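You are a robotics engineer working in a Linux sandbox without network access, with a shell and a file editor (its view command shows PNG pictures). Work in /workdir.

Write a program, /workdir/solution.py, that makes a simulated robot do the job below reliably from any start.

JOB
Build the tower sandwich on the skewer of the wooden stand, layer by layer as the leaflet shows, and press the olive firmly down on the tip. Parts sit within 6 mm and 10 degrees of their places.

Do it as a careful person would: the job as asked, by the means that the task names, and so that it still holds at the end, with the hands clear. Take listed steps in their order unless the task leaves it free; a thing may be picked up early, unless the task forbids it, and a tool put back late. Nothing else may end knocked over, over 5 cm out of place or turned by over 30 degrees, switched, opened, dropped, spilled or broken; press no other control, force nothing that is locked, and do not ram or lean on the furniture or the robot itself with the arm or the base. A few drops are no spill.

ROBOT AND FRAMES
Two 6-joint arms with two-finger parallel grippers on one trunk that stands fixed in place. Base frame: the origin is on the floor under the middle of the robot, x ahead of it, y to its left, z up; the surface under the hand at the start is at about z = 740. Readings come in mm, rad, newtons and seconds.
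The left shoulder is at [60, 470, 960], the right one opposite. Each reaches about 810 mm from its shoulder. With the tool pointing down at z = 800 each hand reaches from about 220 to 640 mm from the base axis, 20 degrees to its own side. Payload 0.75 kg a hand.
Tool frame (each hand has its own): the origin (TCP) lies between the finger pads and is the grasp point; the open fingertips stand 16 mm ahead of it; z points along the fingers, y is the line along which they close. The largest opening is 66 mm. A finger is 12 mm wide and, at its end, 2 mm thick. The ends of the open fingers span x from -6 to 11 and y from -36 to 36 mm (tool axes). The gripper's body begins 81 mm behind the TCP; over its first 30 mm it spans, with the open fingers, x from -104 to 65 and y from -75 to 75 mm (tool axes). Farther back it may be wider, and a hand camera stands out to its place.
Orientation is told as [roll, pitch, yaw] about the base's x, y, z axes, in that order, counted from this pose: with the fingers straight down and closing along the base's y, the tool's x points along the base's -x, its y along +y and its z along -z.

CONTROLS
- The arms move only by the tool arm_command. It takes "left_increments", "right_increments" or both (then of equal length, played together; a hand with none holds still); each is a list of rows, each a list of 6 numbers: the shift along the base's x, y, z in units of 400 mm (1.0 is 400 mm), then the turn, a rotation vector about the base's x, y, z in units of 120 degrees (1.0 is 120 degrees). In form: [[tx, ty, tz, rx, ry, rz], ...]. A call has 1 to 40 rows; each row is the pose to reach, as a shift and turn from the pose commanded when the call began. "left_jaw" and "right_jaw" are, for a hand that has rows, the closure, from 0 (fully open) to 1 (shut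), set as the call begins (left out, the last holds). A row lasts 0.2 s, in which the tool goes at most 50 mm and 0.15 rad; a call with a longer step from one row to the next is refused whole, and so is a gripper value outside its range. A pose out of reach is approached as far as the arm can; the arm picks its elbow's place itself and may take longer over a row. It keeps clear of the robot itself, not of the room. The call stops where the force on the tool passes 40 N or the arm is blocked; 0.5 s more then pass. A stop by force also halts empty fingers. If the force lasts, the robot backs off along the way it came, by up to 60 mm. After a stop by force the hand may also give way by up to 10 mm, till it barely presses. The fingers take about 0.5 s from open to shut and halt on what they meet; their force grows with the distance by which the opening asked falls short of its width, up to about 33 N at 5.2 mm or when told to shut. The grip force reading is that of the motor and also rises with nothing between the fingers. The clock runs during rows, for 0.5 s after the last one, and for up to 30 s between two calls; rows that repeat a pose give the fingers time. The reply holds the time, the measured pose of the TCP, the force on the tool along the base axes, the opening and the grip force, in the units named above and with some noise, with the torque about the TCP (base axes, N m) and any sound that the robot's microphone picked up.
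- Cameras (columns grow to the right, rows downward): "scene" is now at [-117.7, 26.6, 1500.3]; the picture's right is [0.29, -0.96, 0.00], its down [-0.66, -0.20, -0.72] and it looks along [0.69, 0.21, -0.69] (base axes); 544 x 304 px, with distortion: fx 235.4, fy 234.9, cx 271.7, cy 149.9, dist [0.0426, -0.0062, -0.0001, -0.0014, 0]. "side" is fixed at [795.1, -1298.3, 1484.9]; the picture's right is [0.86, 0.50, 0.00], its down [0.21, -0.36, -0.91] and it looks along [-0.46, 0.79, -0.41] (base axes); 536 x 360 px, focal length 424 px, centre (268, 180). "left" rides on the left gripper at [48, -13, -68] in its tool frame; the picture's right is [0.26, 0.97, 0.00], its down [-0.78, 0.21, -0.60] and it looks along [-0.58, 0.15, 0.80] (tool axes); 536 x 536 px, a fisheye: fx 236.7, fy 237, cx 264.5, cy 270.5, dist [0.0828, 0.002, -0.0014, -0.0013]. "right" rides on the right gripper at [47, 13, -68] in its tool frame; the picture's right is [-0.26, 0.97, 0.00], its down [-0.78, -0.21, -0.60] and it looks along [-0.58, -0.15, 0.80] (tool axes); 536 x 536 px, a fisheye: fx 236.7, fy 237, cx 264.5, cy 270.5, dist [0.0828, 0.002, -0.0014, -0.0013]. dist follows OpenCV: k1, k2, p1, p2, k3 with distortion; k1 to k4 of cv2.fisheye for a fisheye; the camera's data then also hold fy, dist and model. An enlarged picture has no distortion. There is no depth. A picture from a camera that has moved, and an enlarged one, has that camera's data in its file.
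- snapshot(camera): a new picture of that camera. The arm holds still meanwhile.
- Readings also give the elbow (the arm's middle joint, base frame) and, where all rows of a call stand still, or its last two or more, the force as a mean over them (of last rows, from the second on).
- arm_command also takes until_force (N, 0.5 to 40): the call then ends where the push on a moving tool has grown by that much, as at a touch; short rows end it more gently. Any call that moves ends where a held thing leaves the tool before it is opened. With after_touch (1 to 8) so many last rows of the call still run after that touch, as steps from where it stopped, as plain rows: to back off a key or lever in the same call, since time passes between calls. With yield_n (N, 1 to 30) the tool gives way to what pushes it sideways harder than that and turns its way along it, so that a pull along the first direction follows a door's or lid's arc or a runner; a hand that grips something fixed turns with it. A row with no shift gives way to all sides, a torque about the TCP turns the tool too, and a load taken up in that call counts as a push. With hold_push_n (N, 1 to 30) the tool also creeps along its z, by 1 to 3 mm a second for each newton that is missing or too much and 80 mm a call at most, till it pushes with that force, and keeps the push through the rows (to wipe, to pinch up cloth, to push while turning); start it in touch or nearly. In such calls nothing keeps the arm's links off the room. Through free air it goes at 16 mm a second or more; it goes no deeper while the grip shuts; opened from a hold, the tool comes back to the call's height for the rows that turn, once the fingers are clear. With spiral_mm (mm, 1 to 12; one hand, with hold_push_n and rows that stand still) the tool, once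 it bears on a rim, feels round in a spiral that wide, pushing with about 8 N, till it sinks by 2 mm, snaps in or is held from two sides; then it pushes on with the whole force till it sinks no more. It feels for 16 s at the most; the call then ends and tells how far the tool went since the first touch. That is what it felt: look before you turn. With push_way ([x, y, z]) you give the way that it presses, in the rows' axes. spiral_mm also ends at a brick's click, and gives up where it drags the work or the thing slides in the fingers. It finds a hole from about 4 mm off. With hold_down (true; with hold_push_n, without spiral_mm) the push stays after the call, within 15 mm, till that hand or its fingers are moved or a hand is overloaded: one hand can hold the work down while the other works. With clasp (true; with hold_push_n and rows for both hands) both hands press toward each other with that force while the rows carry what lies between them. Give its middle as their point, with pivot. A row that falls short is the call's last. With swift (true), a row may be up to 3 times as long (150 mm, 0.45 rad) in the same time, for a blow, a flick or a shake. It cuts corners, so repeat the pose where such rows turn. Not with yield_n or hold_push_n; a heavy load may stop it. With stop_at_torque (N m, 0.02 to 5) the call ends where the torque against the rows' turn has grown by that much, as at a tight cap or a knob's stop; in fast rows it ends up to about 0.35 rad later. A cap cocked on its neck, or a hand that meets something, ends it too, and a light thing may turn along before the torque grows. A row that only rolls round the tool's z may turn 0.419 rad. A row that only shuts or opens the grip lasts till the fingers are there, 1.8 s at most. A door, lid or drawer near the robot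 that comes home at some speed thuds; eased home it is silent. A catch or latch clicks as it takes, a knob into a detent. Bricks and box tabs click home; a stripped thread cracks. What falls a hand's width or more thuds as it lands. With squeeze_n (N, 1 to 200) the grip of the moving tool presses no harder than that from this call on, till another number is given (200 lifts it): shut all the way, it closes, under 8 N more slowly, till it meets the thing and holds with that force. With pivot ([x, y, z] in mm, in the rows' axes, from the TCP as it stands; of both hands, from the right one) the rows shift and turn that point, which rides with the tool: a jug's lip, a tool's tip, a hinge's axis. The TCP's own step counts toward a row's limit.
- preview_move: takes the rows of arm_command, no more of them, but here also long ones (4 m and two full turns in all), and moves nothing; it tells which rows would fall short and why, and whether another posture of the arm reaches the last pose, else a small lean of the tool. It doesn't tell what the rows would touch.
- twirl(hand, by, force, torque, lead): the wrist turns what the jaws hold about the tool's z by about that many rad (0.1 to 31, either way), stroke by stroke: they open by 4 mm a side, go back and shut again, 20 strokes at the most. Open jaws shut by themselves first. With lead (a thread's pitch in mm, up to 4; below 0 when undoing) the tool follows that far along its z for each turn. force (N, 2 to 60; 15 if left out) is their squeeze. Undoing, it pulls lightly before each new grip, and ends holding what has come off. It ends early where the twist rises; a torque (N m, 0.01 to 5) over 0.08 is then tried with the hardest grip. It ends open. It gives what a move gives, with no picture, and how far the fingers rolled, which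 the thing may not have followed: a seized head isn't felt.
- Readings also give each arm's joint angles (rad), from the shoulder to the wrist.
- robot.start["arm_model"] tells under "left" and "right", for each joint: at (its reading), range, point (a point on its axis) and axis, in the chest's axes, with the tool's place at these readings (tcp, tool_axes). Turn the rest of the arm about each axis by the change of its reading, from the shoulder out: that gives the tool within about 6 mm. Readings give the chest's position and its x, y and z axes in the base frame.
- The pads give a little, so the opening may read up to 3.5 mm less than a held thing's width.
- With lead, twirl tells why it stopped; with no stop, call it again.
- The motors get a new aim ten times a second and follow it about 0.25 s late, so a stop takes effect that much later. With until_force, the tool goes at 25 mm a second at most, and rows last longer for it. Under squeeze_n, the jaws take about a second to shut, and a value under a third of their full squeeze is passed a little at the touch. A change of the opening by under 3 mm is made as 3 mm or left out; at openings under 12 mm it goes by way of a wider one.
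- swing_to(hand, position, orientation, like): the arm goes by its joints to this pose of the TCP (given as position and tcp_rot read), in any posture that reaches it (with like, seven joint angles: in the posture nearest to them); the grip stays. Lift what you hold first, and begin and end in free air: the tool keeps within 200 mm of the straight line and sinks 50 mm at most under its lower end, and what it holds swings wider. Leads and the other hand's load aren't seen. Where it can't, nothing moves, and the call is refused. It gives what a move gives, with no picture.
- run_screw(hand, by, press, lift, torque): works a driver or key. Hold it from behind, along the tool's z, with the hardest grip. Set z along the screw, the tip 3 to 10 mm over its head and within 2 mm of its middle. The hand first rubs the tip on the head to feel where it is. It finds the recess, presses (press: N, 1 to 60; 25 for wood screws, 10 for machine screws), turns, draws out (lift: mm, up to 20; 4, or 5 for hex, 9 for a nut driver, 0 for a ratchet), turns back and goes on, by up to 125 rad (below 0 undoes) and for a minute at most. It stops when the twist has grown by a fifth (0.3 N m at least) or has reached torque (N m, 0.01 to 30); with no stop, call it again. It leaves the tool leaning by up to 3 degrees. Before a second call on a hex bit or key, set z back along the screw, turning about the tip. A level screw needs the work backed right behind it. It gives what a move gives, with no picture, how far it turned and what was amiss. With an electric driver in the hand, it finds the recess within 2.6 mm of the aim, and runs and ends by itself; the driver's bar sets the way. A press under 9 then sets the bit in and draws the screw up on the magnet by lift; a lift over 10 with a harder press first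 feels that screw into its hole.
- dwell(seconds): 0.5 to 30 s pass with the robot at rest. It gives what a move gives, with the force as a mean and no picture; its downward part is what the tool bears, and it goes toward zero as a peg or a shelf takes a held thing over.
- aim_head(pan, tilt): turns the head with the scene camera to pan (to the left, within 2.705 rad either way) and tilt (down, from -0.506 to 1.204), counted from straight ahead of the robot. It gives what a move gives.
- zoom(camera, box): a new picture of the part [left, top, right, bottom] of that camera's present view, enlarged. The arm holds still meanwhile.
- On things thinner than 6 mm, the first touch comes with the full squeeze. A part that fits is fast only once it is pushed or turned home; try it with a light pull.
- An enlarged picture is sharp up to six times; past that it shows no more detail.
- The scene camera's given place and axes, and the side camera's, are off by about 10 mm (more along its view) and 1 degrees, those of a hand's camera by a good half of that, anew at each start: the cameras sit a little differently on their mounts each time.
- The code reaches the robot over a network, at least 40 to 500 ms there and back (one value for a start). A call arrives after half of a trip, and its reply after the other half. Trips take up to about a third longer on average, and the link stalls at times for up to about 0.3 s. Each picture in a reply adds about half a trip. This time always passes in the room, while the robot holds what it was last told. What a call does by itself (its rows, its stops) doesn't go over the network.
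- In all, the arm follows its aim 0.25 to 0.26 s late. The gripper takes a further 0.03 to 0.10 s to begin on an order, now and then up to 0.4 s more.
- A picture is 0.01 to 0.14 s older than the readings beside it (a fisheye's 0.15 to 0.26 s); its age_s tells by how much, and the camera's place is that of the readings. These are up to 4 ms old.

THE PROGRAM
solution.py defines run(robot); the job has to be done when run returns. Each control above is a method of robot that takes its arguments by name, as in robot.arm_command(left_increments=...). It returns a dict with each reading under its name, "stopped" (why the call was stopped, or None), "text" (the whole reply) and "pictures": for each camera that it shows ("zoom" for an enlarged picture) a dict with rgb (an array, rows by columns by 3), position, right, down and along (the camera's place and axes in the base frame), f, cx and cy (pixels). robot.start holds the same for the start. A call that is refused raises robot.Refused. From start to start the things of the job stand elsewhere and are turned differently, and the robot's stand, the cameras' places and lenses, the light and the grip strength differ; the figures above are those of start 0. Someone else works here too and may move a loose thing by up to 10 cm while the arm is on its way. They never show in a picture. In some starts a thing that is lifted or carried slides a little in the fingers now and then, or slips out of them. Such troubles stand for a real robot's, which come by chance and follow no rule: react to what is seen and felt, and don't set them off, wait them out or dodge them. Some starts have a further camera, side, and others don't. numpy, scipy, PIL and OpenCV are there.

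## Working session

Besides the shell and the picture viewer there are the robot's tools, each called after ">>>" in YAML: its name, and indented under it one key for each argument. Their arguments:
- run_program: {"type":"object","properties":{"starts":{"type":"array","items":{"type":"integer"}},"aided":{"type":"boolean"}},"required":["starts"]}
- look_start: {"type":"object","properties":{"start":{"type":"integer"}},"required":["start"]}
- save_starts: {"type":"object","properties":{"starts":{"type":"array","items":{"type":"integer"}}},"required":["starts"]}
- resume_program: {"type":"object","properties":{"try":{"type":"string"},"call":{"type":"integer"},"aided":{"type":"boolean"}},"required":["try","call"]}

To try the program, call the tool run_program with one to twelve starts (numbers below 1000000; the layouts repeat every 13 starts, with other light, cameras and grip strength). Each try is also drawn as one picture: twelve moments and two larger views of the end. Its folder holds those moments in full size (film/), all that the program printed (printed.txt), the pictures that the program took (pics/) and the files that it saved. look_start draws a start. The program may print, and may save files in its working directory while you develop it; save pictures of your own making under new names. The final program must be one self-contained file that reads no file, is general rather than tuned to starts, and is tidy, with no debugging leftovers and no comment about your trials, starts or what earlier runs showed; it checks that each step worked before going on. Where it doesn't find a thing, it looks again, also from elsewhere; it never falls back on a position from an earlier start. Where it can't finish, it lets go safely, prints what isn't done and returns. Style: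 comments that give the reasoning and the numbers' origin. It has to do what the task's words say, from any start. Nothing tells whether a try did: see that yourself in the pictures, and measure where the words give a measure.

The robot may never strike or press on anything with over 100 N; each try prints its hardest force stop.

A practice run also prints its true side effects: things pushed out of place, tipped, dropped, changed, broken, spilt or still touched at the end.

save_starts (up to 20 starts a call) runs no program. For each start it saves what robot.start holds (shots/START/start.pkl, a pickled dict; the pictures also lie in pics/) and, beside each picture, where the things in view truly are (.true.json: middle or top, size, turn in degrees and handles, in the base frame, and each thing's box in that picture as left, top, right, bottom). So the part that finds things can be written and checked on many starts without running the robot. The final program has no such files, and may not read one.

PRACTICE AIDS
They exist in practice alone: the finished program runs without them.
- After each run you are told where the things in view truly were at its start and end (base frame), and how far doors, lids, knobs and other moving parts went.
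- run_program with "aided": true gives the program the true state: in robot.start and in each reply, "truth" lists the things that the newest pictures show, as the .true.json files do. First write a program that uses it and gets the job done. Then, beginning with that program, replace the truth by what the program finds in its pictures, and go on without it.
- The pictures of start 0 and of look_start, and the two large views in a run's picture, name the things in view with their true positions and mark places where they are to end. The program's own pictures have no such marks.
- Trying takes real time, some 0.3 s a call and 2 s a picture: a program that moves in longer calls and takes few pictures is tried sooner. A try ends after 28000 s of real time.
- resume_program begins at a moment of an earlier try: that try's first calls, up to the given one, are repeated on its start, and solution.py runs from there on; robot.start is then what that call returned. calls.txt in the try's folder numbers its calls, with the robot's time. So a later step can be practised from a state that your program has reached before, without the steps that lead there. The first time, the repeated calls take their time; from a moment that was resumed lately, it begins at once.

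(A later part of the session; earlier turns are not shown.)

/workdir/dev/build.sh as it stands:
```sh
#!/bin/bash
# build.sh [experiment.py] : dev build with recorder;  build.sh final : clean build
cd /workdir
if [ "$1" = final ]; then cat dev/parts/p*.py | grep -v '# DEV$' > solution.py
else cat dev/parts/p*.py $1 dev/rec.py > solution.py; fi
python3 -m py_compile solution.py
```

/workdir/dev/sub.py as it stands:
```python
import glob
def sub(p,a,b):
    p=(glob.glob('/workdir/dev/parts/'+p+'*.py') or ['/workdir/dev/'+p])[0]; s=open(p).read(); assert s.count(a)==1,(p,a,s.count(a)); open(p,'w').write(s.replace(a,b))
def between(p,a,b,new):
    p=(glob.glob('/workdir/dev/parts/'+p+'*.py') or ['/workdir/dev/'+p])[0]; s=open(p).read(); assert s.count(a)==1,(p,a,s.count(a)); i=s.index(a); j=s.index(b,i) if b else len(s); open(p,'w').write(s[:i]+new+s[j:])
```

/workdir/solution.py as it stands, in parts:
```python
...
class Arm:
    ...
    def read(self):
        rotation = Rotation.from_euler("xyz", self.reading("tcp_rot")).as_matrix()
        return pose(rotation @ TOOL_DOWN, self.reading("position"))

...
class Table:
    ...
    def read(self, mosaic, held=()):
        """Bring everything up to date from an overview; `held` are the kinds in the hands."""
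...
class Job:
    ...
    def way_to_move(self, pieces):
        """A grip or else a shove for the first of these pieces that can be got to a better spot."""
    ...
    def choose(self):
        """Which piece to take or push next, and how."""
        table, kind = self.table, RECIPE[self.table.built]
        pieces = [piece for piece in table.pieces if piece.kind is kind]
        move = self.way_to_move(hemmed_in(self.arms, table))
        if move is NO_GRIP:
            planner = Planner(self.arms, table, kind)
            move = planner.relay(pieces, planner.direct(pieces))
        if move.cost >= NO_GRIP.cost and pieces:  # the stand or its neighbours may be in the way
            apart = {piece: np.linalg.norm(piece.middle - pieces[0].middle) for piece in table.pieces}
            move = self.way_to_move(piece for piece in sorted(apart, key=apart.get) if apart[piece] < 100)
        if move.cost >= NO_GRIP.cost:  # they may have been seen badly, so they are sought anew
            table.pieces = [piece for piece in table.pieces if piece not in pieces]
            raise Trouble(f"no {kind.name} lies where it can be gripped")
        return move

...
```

```bash
cd /workdir && sed -n '1,/^class Arm/p' dev/parts/p4_arm.py; sed -n '/def look/,$p' dev/parts/p4_arm.py; cat dev/parts/p5_calib.py
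```

```text
# ---------------------------------------------------------------- moving

WIDEST = 66  # the fingers' largest opening

# An obstacle: an upright prism from the floor to `top`, with rounded corners.
Box = namedtuple("Box", "x y yaw half_x half_y corner top")


def post(x, y, radius, top):
    return Box(x, y, 0, radius, radius, radius, top)


# What the arms refuse to enter of the robot's own body: its base plate and two pillars.
BODY = [Box(0, 0, 0, 200, 900, 0, 828), post(60, 470, 115, 1000), post(60, -470, 115, 1000)]


def box_around(piece):
    kind, top = piece.kind, piece.surface[:, 2].max()
    if piece.tilt > 0.15:
        reach = np.linalg.norm((piece.surface - piece.middle)[:, :2], axis=1).max()
        return post(*piece.middle[:2], reach, top)
    yaw = np.arctan2(piece.frame[1, 0], piece.frame[0, 0])
    return Box(*piece.middle[:2], yaw, kind.width / 2, kind.width / 2, kind.corner, top)


def sideways(boxes, points):
    """Level distance of each point from each box (last axis); negative inside."""
    x, y, yaw, half_x, half_y, corner, _ = np.reshape(boxes, (-1, 7)).T
    dx, dy = points[..., 0, None] - x, points[..., 1, None] - y
    a = np.abs(dx * np.cos(yaw) + dy * np.sin(yaw)) - half_x + corner
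    b = np.abs(dy * np.cos(yaw) - dx * np.sin(yaw)) - half_y + corner
    return np.hypot(np.maximum(a, 0), np.maximum(b, 0)) + np.minimum(np.maximum(a, b), 0) - corner


def clearance(boxes, centres, radii, table=True):
    """Least gap between a set of balls (or each of a stack of sets) and the boxes or table."""
    side, above = sideways(boxes, centres), centres[..., 2, None] - [box.top for box in boxes]
    apart = np.where((side > 0) & (above > 0), np.hypot(side, above), np.maximum(side, above))
    floor = centres[..., 2] - TABLE_Z if table else np.inf
    return (np.minimum(apart.min(axis=-1, initial=np.inf), floor) - radii).min(axis=-1)


# The hand as the other hand's camera shows it, in the tool frame. A finger is a wedge; each
# section gives z, its span along x, and its span outward from the fingertip's inner face.
FINGER = [(14.7, -2.5, 8, 0, 2), (8, -5.5, 9.5, 0.7, 5.5), (0, -9, 11, 1.5, 9),
          (-12, -14, 13.5, 2.5, 15), (-30, -23, 18, 4, 24), (-50, -31, 28, 6, 29),
          (-68, -24, 20, 6, 29)]
# Balls (x, y, z, radius) of the left hand: rail, hand camera, wrist, and the block on its back.
PALM = ([(-3, y, -88, 24) for y in range(-57, 58, 19)] + [(53, -13, -82, 13), (30, -8, -85, 10)]
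        + [(-15, 0, -118, 30), (-15, 0, -155, 32), (0, 0, -195, 35)]
        + [(-55, 0, -122, 16)] + [(-90, y, -114, 23) for y in (-12, 0, 12)])


@cache
def hand_balls(sign, opening):
    """Balls (x, y, z, radius in the tool frame) that fill the hand; sign is +1 for the left."""
    balls = [(x, sign * y, z, radius) for x, y, z, radius in PALM]
    for z, back, front, inner, outer in FINGER:
        radius = (outer - inner) / 2
        balls += [(x, side * (opening / 2 + inner + radius), z, radius)
                  for x in (back + radius, front - radius) for side in (-1, 1)]
    return np.array(balls, float)


class Link:
    """The robot, its latest readings, and the sounds that it has heard."""

    def __init__(self, robot):
        self.robot, self.readings, self.sounds = robot, robot.start, ""
        self.tints = {name: tint_of(data["rgb"]) for name, data in robot.start["pictures"].items()}

    def command(self, name, **arguments):
        try:
            self.readings = getattr(self.robot, name)(**arguments)
        except self.robot.Refused as refusal:
            raise Trouble(f"the robot refused {name}: {refusal}") from refusal
        self.sounds += str(self.readings.get("heard", ""))
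        return self.readings["stopped"]

    def picture(self, camera, box=None):
        if box is None:
            data = self.robot.snapshot(camera=camera)["pictures"][camera]
        else:
            data = self.robot.zoom(camera=camera, box=[int(v) for v in box])["pictures"]["zoom"]
        return Picture(data, self.tints[camera])


class Arm:
    def look(self, point=None, radius=0):
        """A picture from the hand; enlarged round a ball if one is given."""
        box = None
        if point is not None:
            self.lens.frame = self.tool @ self.camera
            middle = self.lens.project(point)[0]
            half = 250 * np.arctan2(radius, np.linalg.norm(point - self.lens.frame[:3, 3]))
            half = np.clip(half, 45, 200)  # a box of 90 px is the sharp limit of six times
            middle = np.clip(middle, half, self.lens.size - half)
            box = np.r_[middle - half, middle + half]
        picture = self.link.picture(self.side, box)
        picture.angles = self.angles
        self.relocate(picture)
        return picture

    def relocate(self, picture):
        picture.frame = (self.correction(picture.angles, self.errors) @ picture.given
                         @ self.mount_error(self.errors))


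# ---------------------------------------------------------------- calibration

SCENE_SPREAD = np.array([12, 12, 12, 0.02, 0.02, 0.02])  # the scene camera's likely error


def top_of(piece):
    return mouth_of(piece.kind, piece.frame, piece.middle + UP)


def viewpoints(arm, marks, boxes, count, draw, close=False):
    """Clear postures, as unlike each other as may be, from which many marks can be seen.

    Before the calibration the readings may be 30 mm off, so the hand stays high and plain.
    The `close` postures are like those in which it grips and threads.
    """
    tries = 8000
    spots = np.c_[draw(260, 680, tries), draw(-430, 600, tries), draw(790, 1080, tries)]
    heading = np.arctan2(*(spots - arm.chain.shoulder).T[1::-1])
    if close:
        tools = pose(leaning(draw(-np.pi, np.pi, tries), draw(-1, -0.4, tries)), spots)
    else:
        tools = pose(leaning(heading + draw(-1.5, 1.5, tries), draw(-0.3, 0.85, tries)), spots)
    angles = arm.angles_for(tools)
    usable = arm.slack(angles) > 0.1
    tools, angles = tools[usable], angles[usable]
    in_tool = place(np.linalg.inv(tools), marks) - arm.mount[:3, 3]
    in_view = angle_between(in_tool, arm.mount[:3, 2]) < 0.95
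    # The fingers hide what lies to the sides, ahead of the line to their tips.
    in_view &= (np.abs(in_tool[..., 1]) < 0.25 * np.linalg.norm(in_tool, axis=-1)) | (
        in_tool[..., 0] > -0.4 * in_tool[..., 2])
    seen = np.sum(in_view & (np.linalg.norm(in_tool, axis=-1) < 420), axis=1)
    room = np.concatenate([arm.clearance(boxes, part) for part in np.array_split(angles, 20)])
    seen[room < (30 if close else 60)] = 0
    seen[arm.clearance(BODY, angles, table=False) < 15] = 0
    good = np.flatnonzero(seen >= min(5, np.sort(seen)[-4 * count]))
    features = np.c_[angles[good] * [1.5, 2, 2, 1, 1.5, 0.7], tools[good, 2, 3] / 150]
    chosen = [np.argmax(seen[good])]
    while len(chosen) < count:
        apart = np.linalg.norm(features[:, None] - features[chosen], axis=2)
        chosen.append(np.argmax(apart.min(axis=1)))
    tour, here = [], arm.angles
    while chosen:
        nearest = min(chosen, key=lambda i: np.abs(angles[good[i]] - here).sum())
        chosen.remove(nearest)
        tour.append(tools[good[nearest]])
        here = angles[good[nearest]]
    return tour


def only_holes(picture):
    """The picture with its holes found. Its pixels are let go, as four dozen would fill 400 MB."""
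    picture.holes = [blob for blob in find_blobs(picture, least=110) if blob.area < 16000
                     and blob.hole is not None and picture.shows(blob.hole[None], 15)[0]]
    del picture.rgb, picture.smooth, picture.tinge, picture.vivid
    return picture


def match_holes(picture, pieces, marks, search):
    """Pairs (blob, mark). With `search`, the camera's aim may be far off and is found first."""
    blobs = picture.holes
    if not blobs:
        return []
    rays = picture.rays(np.array([blob.hole for blob in blobs]))
    wanted = unit(marks - picture.frame[:3, 3])
    alike = np.array([[blob.colour_cost(piece.kind) < 12 for piece in pieces] for blob in blobs])
    turns, gate = [np.eye(3)], 0.012
    if search:
        near = alike & (angle_between(rays[:, None], wanted) < 0.25)
        turns += [from_rotvec(np.cross(rays[i], wanted[j])) for i, j in np.argwhere(near)]
        gate = 0.08
    tables = [np.where(alike, angle_between((rays @ r.T)[:, None], wanted), 9) for r in turns]
    best = min(tables, key=lambda table: np.minimum(table.min(axis=1), gate).sum())
    return [(blobs[i], j) for i, j in enumerate(best.argmin(axis=1))
            if best[i, j] < gate and best[:, j].argmin() == i]


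def calibrate(arms, views, mosaic, pieces):
    """Fit the arms' errors so that all pictures agree on where the pieces' holes are.

    `views` holds each arm's pictures. Returns the scene camera's error, and for each arm
    how many sightings agree with the result.
    """
    first_marks = np.array([top_of(piece) for piece in pieces])
    level = np.array([piece.tilt < 0.05 for piece in pieces])
    scene_rays = mosaic.bearings(np.array([piece.blob.hole for piece in pieces]))
    spread = np.r_[Arm.SPREAD, Arm.SPREAD, SCENE_SPREAD, [20, 20, 8] * len(pieces)]
    size = len(Arm.SPREAD)

    def unpack(x):
        x = x * spread
        return (x[:2 * size].reshape(2, size), x[2 * size:2 * size + 6],
                first_marks + x[2 * size + 6:].reshape(-1, 3))

    def misses(x):
        errors, scene, marks = unpack(x)
        # A hole's middle is found to a quarter of a fisheye's pixel, or 1 mrad, and to 0.2 mm.
        groups = []
        for arm, own, (angles, given, number, mark, rays) in zip(arms, errors, sightings):
            frames = (arm.correction(angles, own) @ given @ arm.mount_error(own))[number]
            local = np.einsum("ni,nij->nj", marks[mark] - frames[:, :3, 3], frames[:, :3, :3])
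            noise = np.hypot(0.001, 0.2 / np.linalg.norm(local, axis=1, keepdims=True))
            groups.append((unit(local) - rays) / noise)
        frame = nudged(mosaic.given, scene)
        groups.append((unit((marks - frame[:3, 3]) @ frame[:3, :3]) - scene_rays) / 0.0005)
        # Level pieces lie on the board or the table, whose heights are known. That binds them
        # only loosely at first, as the overview may have taken the one for the other.
        return groups + [(marks - first_marks)[level, 2:] / (3 if search else 0.4)]

    def residuals(x, trust):
        return np.concatenate([(m * t).ravel() for m, t in zip(misses(x), trust)] + [x])

    x = np.zeros(len(spread))
    for search, scales in ((True, (60, 30, 12)), (True, (20, 8, 4)), (False, (6, 3)),
                           (False, (3, 2.5, 2.5))):
        sightings = []
        for group in views:
            rows = [(number, mark, picture.bearings(blob.hole)[0])
                    for number, picture in enumerate(group)
                    for blob, mark in match_holes(picture, pieces, unpack(x)[2], search)]
            if len(rows) < 10:
                return np.zeros(6), [0, 0]
            sightings.append((np.array([p.angles for p in group]),
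                              np.array([p.given for p in group]), *map(np.array, zip(*rows))))
        for scale in scales:
            trust = [1 / (1 + np.sum(m ** 2, axis=1, keepdims=True) / scale ** 2)
                     for m in misses(x)]
            trust = [t * min(1, 4 / scale) for t in trust]
            x = least_squares(residuals, x, args=(trust,), max_nfev=3).x
        for arm, errors, group in zip(arms, unpack(x)[0], views):
            arm.errors = errors
            for picture in group:
                arm.relocate(picture)
    global DEV; DEV = (unpack(x), misses(x), sightings)  # DEV
    return unpack(x)[1], [np.sum(np.linalg.norm(m, axis=1) < 3) for m in misses(x)[:2]]
```

```bash
cd /workdir && python3 - <<'E'
exec(open('dev/sub.py').read())
sub('pa','''            move = self.way_to_move(piece for piece in sorted(apart, key=apart.get) if apart[piece] < 100)
''','''            near = [piece for piece in sorted(apart, key=apart.get) if apart[piece] < 100]
            move = self.way_to_move(near)
''')
E
dev/build.sh final; rm -r dev/parts_c12; cp -r dev/parts dev/parts_c12; python3 dev/unused.py; awk 'length>104' solution.py; md5sum solution.py; cp solution.py dev/solution_final_a.py
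```

```text
unused run
undefined []
695af0559f4961cbb55ec40f54858fc2  solution.py
```

>>> run_program:
  starts: [1001,1002,1003,1004,1005,1006,1007]

```text
start 1001: the program ran to its end; ended at 3034 s after 1410 calls; force stops 0; side effects: none; picture: runs/052_start1001/film.png
truly, at the start (base frame, mm): wooden skewer stand middle [515.0, 106.0, 874.0], turned 87.0 degrees; large toast square middle [628.0, 313.0, 758.0], turned -92.0 degrees; chicken patty middle [645.0, 197.0, 758.0], turned 87.0 degrees; cheddar square middle [351.0, -79.0, 756.0], turned 150.0 degrees; tomato round middle [644.0, -289.0, 756.0], turned -111.0 degrees; large toast square middle [674.0, 440.0, 757.0], turned -151.0 degrees; omelette square middle [502.0, 242.0, 757.0], turned 10.0 degrees; sausage round middle [457.0, -296.0, 757.0], turned 160.0 degrees; tomato round middle [683.0, -191.0, 752.0], turned 71.0 degrees; medium toast square middle [367.0, 288.0, 758.0], turned 124.0 degrees; cheddar square middle [629.0, -116.0, 756.0], turned -83.0 degrees; sausage round middle [514.0, -190.0, 757.0], turned -2.0 degrees; cucumber round middle [392.0, -231.0, 756.0], turned 80.0 degrees; medium toast square middle [522.0, 479.0, 758.0], turned -121.0 degrees; cucumber round middle [390.0, -165.0, 756.0], turned 51.0 degrees; small toast square middle [364.0, 208.0, 758.0], turned 119.0 degrees
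truly, at the end (base frame, mm): wooden skewer stand middle [515.0, 106.0, 874.0], turned 87.0 degrees; large toast square middle [516.0, 106.0, 821.0], turned -3.0 degrees; chicken patty middle [514.0, 107.0, 791.0], turned 139.0 degrees; cheddar square middle [515.0, 107.0, 802.0], turned 176.0 degrees; tomato round middle [514.0, 107.0, 811.0], turned -92.0 degrees; large toast square middle [513.0, 107.0, 778.0], turned 88.0 degrees; omelette square middle [514.0, 105.0, 833.0], turned 86.0 degrees; sausage round middle [514.0, 106.0, 843.0], turned -142.0 degrees; tomato round middle [514.0, 106.0, 853.0], turned 62.0 degrees; medium toast square middle [515.0, 108.0, 863.0], turned -94.0 degrees; cheddar square middle [515.0, 107.0, 874.0], turned 178.0 degrees; sausage round middle [514.0, 105.0, 883.0], turned -3.0 degrees; cucumber round middle [514.0, 106.0, 914.0], turned 5.0 degrees; medium toast square middle [515.0, 107.0, 904.0], turned 87.0 degrees; cucumber round middle [514.0, 107.0, 893.0], turned 121.0 degrees; small toast square middle [514.0, 106.0, 953.0], turned 177.0 degrees
Layer 1: the olive can't be gripped as planned.
  results = [sum_labels(input * grids[dir].astype(float), labels, index) / normalizer
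  return _methods._mean(a, axis=axis, dtype=dtype,
  ret = um.true_divide(
solution.py:1520: RuntimeWarning: Mean of empty slice.
  return changed[patch.mask].mean() > 0.6 and patch.colour_cost(piece.kind, mosaic.white) < 15
  ret = ret.dtype.type(ret / rcount)
Layer 19: no olive lies where it can be gripped.
Layer 19: no olive lies where it can be gripped.
Layer 19: no olive lies where it can be gripped.
Layer 19: no olive lies where it can be gripped.
Layer 19: the olive isn't where it should be.
Layer 19: no olive lies where it can be gripped.
Layer 19: no olive lies where it can be gripped.
Layer 19: no olive lies where it can be gripped.
Layer 19: no olive lies where it can be gripped.
Layer 19: the olive isn't where it should be.
Layer 19: no olive lies where it can be gripped.
Layer 19: no olive lies where it can be gripped.
Not done: olive, pressing the olive down.

start 1002: the program ran to its end; ended at 1413 s after 740 calls; force stops 0; side effects: none; picture: runs/052_start1002/film.png
truly, at the start (base frame, mm): wooden skewer stand middle [384.0, 118.0, 874.0], turned -81.0 degrees; large toast square middle [672.0, 383.0, 746.0], turned 153.0 degrees; chicken patty middle [573.0, 295.0, 758.0], turned 19.0 degrees; cheddar square middle [377.0, -94.0, 756.0], turned 174.0 degrees; tomato round middle [588.0, -286.0, 756.0], turned 63.0 degrees; large toast square middle [582.0, 508.0, 758.0], turned -30.0 degrees; omelette square middle [465.0, 245.0, 757.0], turned -91.0 degrees; sausage round middle [497.0, -244.0, 757.0], turned 85.0 degrees; tomato round middle [541.0, -163.0, 756.0], turned -103.0 degrees; medium toast square middle [449.0, 336.0, 758.0], turned -108.0 degrees; cheddar square middle [575.0, 133.0, 756.0], turned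 -136.0 degrees; sausage round middle [429.0, -257.0, 757.0], turned 173.0 degrees; cucumber round middle [335.0, -239.0, 756.0], turned -141.0 degrees; medium toast square middle [445.0, 519.0, 758.0], turned 51.0 degrees; cucumber round middle [335.0, -166.0, 756.0], turned 122.0 degrees; small toast square middle [296.0, 421.0, 757.0], turned -126.0 degrees
truly, at the end (base frame, mm): wooden skewer stand middle [384.0, 118.0, 874.0], turned -81.0 degrees; large toast square middle [384.0, 118.0, 821.0], turned -172.0 degrees; chicken patty middle [384.0, 119.0, 791.0], turned -28.0 degrees; cheddar square middle [384.0, 119.0, 874.0], turned 98.0 degrees; tomato round middle [384.0, 119.0, 811.0], turned 151.0 degrees; large toast square middle [383.0, 119.0, 778.0], turned -80.0 degrees; omelette square middle [384.0, 117.0, 833.0], turned 8.0 degrees; sausage round middle [384.0, 117.0, 883.0], turned -173.0 degrees; tomato round middle [384.0, 119.0, 853.0], turned -20.0 degrees; medium toast square middle [383.0, 117.0, 904.0], turned -82.0 degrees; cheddar square middle [384.0, 118.0, 802.0], turned -82.0 degrees; sausage round middle [383.0, 117.0, 843.0], turned 128.0 degrees; cucumber round middle [383.0, 117.0, 893.0], turned 165.0 degrees; medium toast square middle [383.0, 119.0, 863.0], turned 98.0 degrees; cucumber round middle [383.0, 119.0, 914.0], turned 56.0 degrees; small toast square middle [384.0, 117.0, 953.0], turned 8.0 degrees
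All layers are on the skewer, and the olive has snapped home.

start 1003: the program ran to its end; ended at 1288 s after 771 calls; force stops 0; side effects: none; picture: runs/052_start1003/film.png
truly, at the start (base frame, mm): wooden skewer stand middle [450.0, 90.0, 874.0], turned -90.0 degrees; large toast square middle [705.0, 395.0, 746.0], turned 20.0 degrees; chicken patty middle [573.0, 150.0, 758.0], turned -103.0 degrees; cheddar square middle [294.0, -53.0, 754.0], turned 129.0 degrees; tomato round middle [535.0, -241.0, 756.0], turned 157.0 degrees; large toast square middle [610.0, 513.0, 758.0], turned 53.0 degrees; omelette square middle [449.0, 230.0, 757.0], turned -114.0 degrees; sausage round middle [611.0, -315.0, 757.0], turned 6.0 degrees; tomato round middle [560.0, -160.0, 756.0], turned -91.0 degrees; medium toast square middle [305.0, 372.0, 758.0], turned -100.0 degrees; cheddar square middle [710.0, -192.0, 744.0], turned 87.0 degrees; sausage round middle [364.0, -219.0, 757.0], turned -100.0 degrees; cucumber round middle [419.0, -307.0, 756.0], turned -5.0 degrees; medium toast square middle [475.0, 419.0, 758.0], turned -43.0 degrees; cucumber round middle [375.0, -160.0, 756.0], turned -86.0 degrees; small toast square middle [314.0, 16.0, 758.0], turned -128.0 degrees
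truly, at the end (base frame, mm): wooden skewer stand middle [450.0, 90.0, 874.0], turned -90.0 degrees; large toast square middle [449.0, 90.0, 821.0], turned 0.0 degrees; chicken patty middle [450.0, 92.0, 791.0], turned -27.0 degrees; cheddar square middle [451.0, 89.0, 802.0], turned -84.0 degrees; tomato round middle [450.0, 90.0, 811.0], turned 146.0 degrees; large toast square middle [449.0, 92.0, 778.0], turned 90.0 degrees; omelette square middle [449.0, 90.0, 833.0], turned -89.0 degrees; sausage round middle [450.0, 90.0, 883.0], turned 29.0 degrees; tomato round middle [450.0, 90.0, 853.0], turned -12.0 degrees; medium toast square middle [448.0, 90.0, 904.0], turned -91.0 degrees; cheddar square middle [450.0, 91.0, 874.0], turned 90.0 degrees; sausage round middle [449.0, 92.0, 843.0], turned -163.0 degrees; cucumber round middle [450.0, 90.0, 893.0], turned -34.0 degrees; medium toast square middle [449.0, 90.0, 863.0], turned 180.0 degrees; cucumber round middle [449.0, 89.0, 914.0], turned -37.0 degrees; small toast square middle [449.0, 90.0, 953.0], turned 91.0 degrees
Layer 3: the left arm stopped in row 1 (left hand): the held thing left the tool; the commanded pose is now the measured one.
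Layer 19: the olive isn't where it should be.
All layers are on the skewer, and the olive has snapped home.

start 1004: the program ran to its end; ended at 1206 s after 733 calls; force stops 0; side effects: none; picture: runs/052_start1004/film.png
truly, at the start (base frame, mm): wooden skewer stand middle [450.0, 90.0, 874.0], turned -90.0 degrees; large toast square middle [577.0, 337.0, 758.0], turned 77.0 degrees; chicken patty middle [538.0, 217.0, 758.0], turned 110.0 degrees; cheddar square middle [417.0, -122.0, 756.0], turned 20.0 degrees; tomato round middle [627.0, -171.0, 754.0], turned 88.0 degrees; large toast square middle [507.0, 513.0, 758.0], turned -66.0 degrees; omelette square middle [392.0, 294.0, 757.0], turned 59.0 degrees; sausage round middle [454.0, -263.0, 757.0], turned -123.0 degrees; tomato round middle [554.0, -218.0, 756.0], turned 115.0 degrees; medium toast square middle [306.0, 376.0, 758.0], turned -171.0 degrees; cheddar square middle [542.0, -80.0, 756.0], turned 158.0 degrees; sausage round middle [322.0, -225.0, 757.0], turned 102.0 degrees; cucumber round middle [374.0, -305.0, 756.0], turned 81.0 degrees; medium toast square middle [475.0, 351.0, 758.0], turned -28.0 degrees; cucumber round middle [387.0, -240.0, 756.0], turned -82.0 degrees; small toast square middle [336.0, 115.0, 758.0], turned 12.0 degrees
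truly, at the end (base frame, mm): wooden skewer stand middle [452.0, 8.0, 874.0], turned -89.0 degrees; large toast square middle [450.0, 7.0, 821.0], turned -88.0 degrees; chicken patty middle [451.0, 9.0, 791.0], turned 58.0 degrees; cheddar square middle [451.0, 8.0, 874.0], turned 1.0 degrees; tomato round middle [450.0, 8.0, 853.0], turned 95.0 degrees; large toast square middle [450.0, 8.0, 778.0], turned -89.0 degrees; omelette square middle [451.0, 9.0, 833.0], turned 92.0 degrees; sausage round middle [452.0, 8.0, 843.0], turned 118.0 degrees; tomato round middle [450.0, 8.0, 811.0], turned -140.0 degrees; medium toast square middle [451.0, 9.0, 904.0], turned -88.0 degrees; cheddar square middle [451.0, 7.0, 802.0], turned -179.0 degrees; sausage round middle [452.0, 8.0, 883.0], turned -51.0 degrees; cucumber round middle [451.0, 7.0, 893.0], turned 43.0 degrees; medium toast square middle [450.0, 7.0, 863.0], turned 4.0 degrees; cucumber round middle [453.0, 9.0, 914.0], turned -67.0 degrees; small toast square middle [451.0, 9.0, 953.0], turned 91.0 degrees
All layers are on the skewer, and the olive has snapped home.

start 1005: the program ran to its end; ended at 1276 s after 758 calls; force stops 0; side effects: none; picture: runs/052_start1005/film.png
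truly, at the start (base frame, mm): wooden skewer stand middle [438.0, 41.0, 874.0], turned -91.0 degrees; large toast square middle [677.0, 368.0, 746.0], turned -16.0 degrees; chicken patty middle [568.0, 125.0, 758.0], turned -171.0 degrees; cheddar square middle [291.0, -118.0, 756.0], turned -23.0 degrees; tomato round middle [608.0, -321.0, 754.0], turned 58.0 degrees; large toast square middle [546.0, 339.0, 758.0], turned -113.0 degrees; omelette square middle [468.0, 204.0, 757.0], turned 125.0 degrees; sausage round middle [474.0, -231.0, 757.0], turned -141.0 degrees; tomato round middle [543.0, -211.0, 756.0], turned -92.0 degrees; medium toast square middle [358.0, 284.0, 758.0], turned 104.0 degrees; cheddar square middle [508.0, -113.0, 756.0], turned 87.0 degrees; sausage round middle [430.0, -363.0, 757.0], turned 164.0 degrees; cucumber round middle [357.0, -358.0, 756.0], turned -108.0 degrees; medium toast square middle [345.0, 414.0, 758.0], turned -12.0 degrees; cucumber round middle [383.0, -280.0, 756.0], turned -64.0 degrees; small toast square middle [297.0, 94.0, 758.0], turned -158.0 degrees
truly, at the end (base frame, mm): wooden skewer stand middle [438.0, 41.0, 874.0], turned -91.0 degrees; large toast square middle [438.0, 42.0, 821.0], turned -1.0 degrees; chicken patty middle [439.0, 41.0, 791.0], turned -107.0 degrees; cheddar square middle [437.0, 40.0, 802.0], turned -91.0 degrees; tomato round middle [438.0, 40.0, 811.0], turned 83.0 degrees; large toast square middle [440.0, 41.0, 778.0], turned 179.0 degrees; omelette square middle [439.0, 41.0, 833.0], turned 88.0 degrees; sausage round middle [437.0, 40.0, 883.0], turned 122.0 degrees; tomato round middle [437.0, 40.0, 853.0], turned -169.0 degrees; medium toast square middle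 [438.0, 42.0, 863.0], turned -91.0 degrees; cheddar square middle [437.0, 40.0, 874.0], turned 179.0 degrees; sausage round middle [438.0, 41.0, 843.0], turned 55.0 degrees; cucumber round middle [436.0, 41.0, 893.0], turned -50.0 degrees; medium toast square middle [438.0, 42.0, 904.0], turned -91.0 degrees; cucumber round middle [437.0, 40.0, 914.0], turned 29.0 degrees; small toast square middle [438.0, 42.0, 953.0], turned -1.0 degrees
All layers are on the skewer, and the olive has snapped home.

start 1006: the program ran to its end; ended at 1681 s after 948 calls; force stops 0; side effects: none; picture: runs/052_start1006/film.png
truly, at the start (base frame, mm): wooden skewer stand middle [434.0, 127.0, 874.0], turned 76.0 degrees; large toast square middle [699.0, 515.0, 746.0], turned -79.0 degrees; chicken patty middle [703.0, 405.0, 746.0], turned -83.0 degrees; cheddar square middle [420.0, -51.0, 756.0], turned 157.0 degrees; tomato round middle [601.0, -111.0, 756.0], turned -89.0 degrees; large toast square middle [484.0, 569.0, 758.0], turned -150.0 degrees; omelette square middle [479.0, 292.0, 757.0], turned 7.0 degrees; sausage round middle [457.0, -254.0, 757.0], turned -147.0 degrees; tomato round middle [497.0, -120.0, 756.0], turned 133.0 degrees; medium toast square middle [388.0, 390.0, 758.0], turned -142.0 degrees; cheddar square middle [698.0, -204.0, 744.0], turned 18.0 degrees; sausage round middle [389.0, -258.0, 757.0], turned 11.0 degrees; cucumber round middle [318.0, -230.0, 756.0], turned 106.0 degrees; medium toast square middle [428.0, 470.0, 758.0], turned -106.0 degrees; cucumber round middle [315.0, -138.0, 756.0], turned 156.0 degrees; small toast square middle [314.0, 410.0, 758.0], turned -53.0 degrees
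truly, at the end (base frame, mm): wooden skewer stand middle [434.0, 127.0, 874.0], turned 76.0 degrees; large toast square middle [431.0, 128.0, 821.0], turned 166.0 degrees; chicken patty middle [433.0, 127.0, 791.0], turned -35.0 degrees; cheddar square middle [433.0, 128.0, 802.0], turned 76.0 degrees; tomato round middle [433.0, 127.0, 853.0], turned -74.0 degrees; large toast square middle [434.0, 127.0, 778.0], turned 167.0 degrees; omelette square middle [432.0, 128.0, 833.0], turned -104.0 degrees; sausage round middle [434.0, 128.0, 883.0], turned 166.0 degrees; tomato round middle [433.0, 128.0, 811.0], turned -179.0 degrees; medium toast square middle [434.0, 128.0, 904.0], turned -104.0 degrees; cheddar square middle [432.0, 128.0, 874.0], turned -105.0 degrees; sausage round middle [434.0, 127.0, 843.0], turned 114.0 degrees; cucumber round middle [435.0, 128.0, 914.0], turned 36.0 degrees; medium toast square middle [435.0, 127.0, 863.0], turned -103.0 degrees; cucumber round middle [434.0, 128.0, 893.0], turned -129.0 degrees; small toast square middle [433.0, 128.0, 953.0], turned -14.0 degrees
Layer 19: the olive hasn't snapped home.
All layers are on the skewer, and the olive has snapped home.

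start 1007: the program ran to its end; ended at 1445 s after 817 calls; force stops 0; side effects: none; picture: runs/052_start1007/film.png
truly, at the start (base frame, mm): wooden skewer stand middle [450.0, -2.0, 874.0], turned -115.0 degrees; large toast square middle [600.0, 293.0, 758.0], turned -89.0 degrees; chicken patty middle [608.0, 86.0, 758.0], turned -121.0 degrees; cheddar square middle [438.0, -141.0, 756.0], turned -174.0 degrees; tomato round middle [372.0, -368.0, 756.0], turned 56.0 degrees; large toast square middle [625.0, 472.0, 758.0], turned -50.0 degrees; omelette square middle [506.0, 197.0, 757.0], turned -90.0 degrees; sausage round middle [511.0, -356.0, 757.0], turned -128.0 degrees; tomato round middle [628.0, -223.0, 756.0], turned 165.0 degrees; medium toast square middle [505.0, 292.0, 758.0], turned -89.0 degrees; cheddar square middle [748.0, -283.0, 744.0], turned 32.0 degrees; sausage round middle [465.0, -275.0, 757.0], turned 64.0 degrees; cucumber round middle [655.0, -339.0, 756.0], turned 10.0 degrees; medium toast square middle [426.0, 390.0, 758.0], turned -109.0 degrees; cucumber round middle [381.0, -265.0, 756.0], turned 86.0 degrees; small toast square middle [405.0, 236.0, 758.0], turned 133.0 degrees
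truly, at the end (base frame, mm): wooden skewer stand middle [450.0, -2.0, 874.0], turned -115.0 degrees; large toast square middle [449.0, -1.0, 821.0], turned -25.0 degrees; chicken patty middle [449.0, -2.0, 791.0], turned -128.0 degrees; cheddar square middle [449.0, -2.0, 802.0], turned -117.0 degrees; tomato round middle [451.0, -3.0, 853.0], turned 59.0 degrees; large toast square middle [449.0, -3.0, 778.0], turned -114.0 degrees; omelette square middle [450.0, -1.0, 833.0], turned -25.0 degrees; sausage round middle [450.0, -3.0, 883.0], turned -65.0 degrees; tomato round middle [450.0, -2.0, 811.0], turned -114.0 degrees; medium toast square middle [451.0, -1.0, 904.0], turned -25.0 degrees; cheddar square middle [449.0, -4.0, 874.0], turned 65.0 degrees; sausage round middle [451.0, -1.0, 843.0], turned -34.0 degrees; cucumber round middle [449.0, -2.0, 914.0], turned 39.0 degrees; medium toast square middle [450.0, -2.0, 863.0], turned -24.0 degrees; cucumber round middle [450.0, -2.0, 893.0], turned 142.0 degrees; small toast square middle [449.0, -2.0, 925.0], turned -114.0 degrees
Layer 4: the tomato sits awry in the fingers.
Layer 4: the right arm stopped in row 1 (right hand): the held thing left the tool; the commanded pose is now the measured one.
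All layers are on the skewer, and the olive has snapped home.
```

```bash
cd /workdir && ls runs | tail -20 && cat runs/052_start1001/printed.txt | head -60 && wc -l dev/parts/* solution.py
```

```text
047_start805
047_start806
047_start807
048_start808
048_start809
048_start810
048_start811
048_start812
048_start813
048_start814
049_start810
050_start801
051_start801
052_start1001
052_start1002
052_start1003
052_start1004
052_start1005
052_start1006
052_start1007
Layer 1: the olive can't be gripped as planned.
scipy/ndimage/_measurements.py:1550: RuntimeWarning: invalid value encountered in scalar divide
  results = [sum_labels(input * grids[dir].astype(float), labels, index) / normalizer
numpy/_core/fromnumeric.py:3860: RuntimeWarning: Mean of empty slice.
  return _methods._mean(a, axis=axis, dtype=dtype,
numpy/_core/_methods.py:136: RuntimeWarning: invalid value encountered in divide
  ret = um.true_divide(
solution.py:1520: RuntimeWarning: Mean of empty slice.
  return changed[patch.mask].mean() > 0.6 and patch.colour_cost(piece.kind, mosaic.white) < 15
numpy/_core/_methods.py:144: RuntimeWarning: invalid value encountered in scalar divide
  ret = ret.dtype.type(ret / rcount)
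Layer 19: no olive lies where it can be gripped.
Layer 19: no olive lies where it can be gripped.
Layer 19: no olive lies where it can be gripped.
Layer 19: no olive lies where it can be gripped.
Layer 19: the olive isn't where it should be.
Layer 19: no olive lies where it can be gripped.
Layer 19: no olive lies where it can be gripped.
Layer 19: no olive lies where it can be gripped.
Layer 19: no olive lies where it can be gripped.
Layer 19: the olive isn't where it should be.
Layer 19: no olive lies where it can be gripped.
Layer 19: no olive lies where it can be gripped.
Not done: olive, pressing the olive down.
    48 dev/parts/p0_head.py
   130 dev/parts/p1_geom.py
   159 dev/parts/p2_picture.py
   330 dev/parts/p3_shapes.py
   341 dev/parts/p4_arm.py
   136 dev/parts/p5_calib.py
   189 dev/parts/p6_table.py
    90 dev/parts/p7_grips.py
   158 dev/parts/p8_scene.py
   154 dev/parts/p9_plan.py
   451 dev/parts/pa_job.py
  2158 solution.py
  4344 total
```

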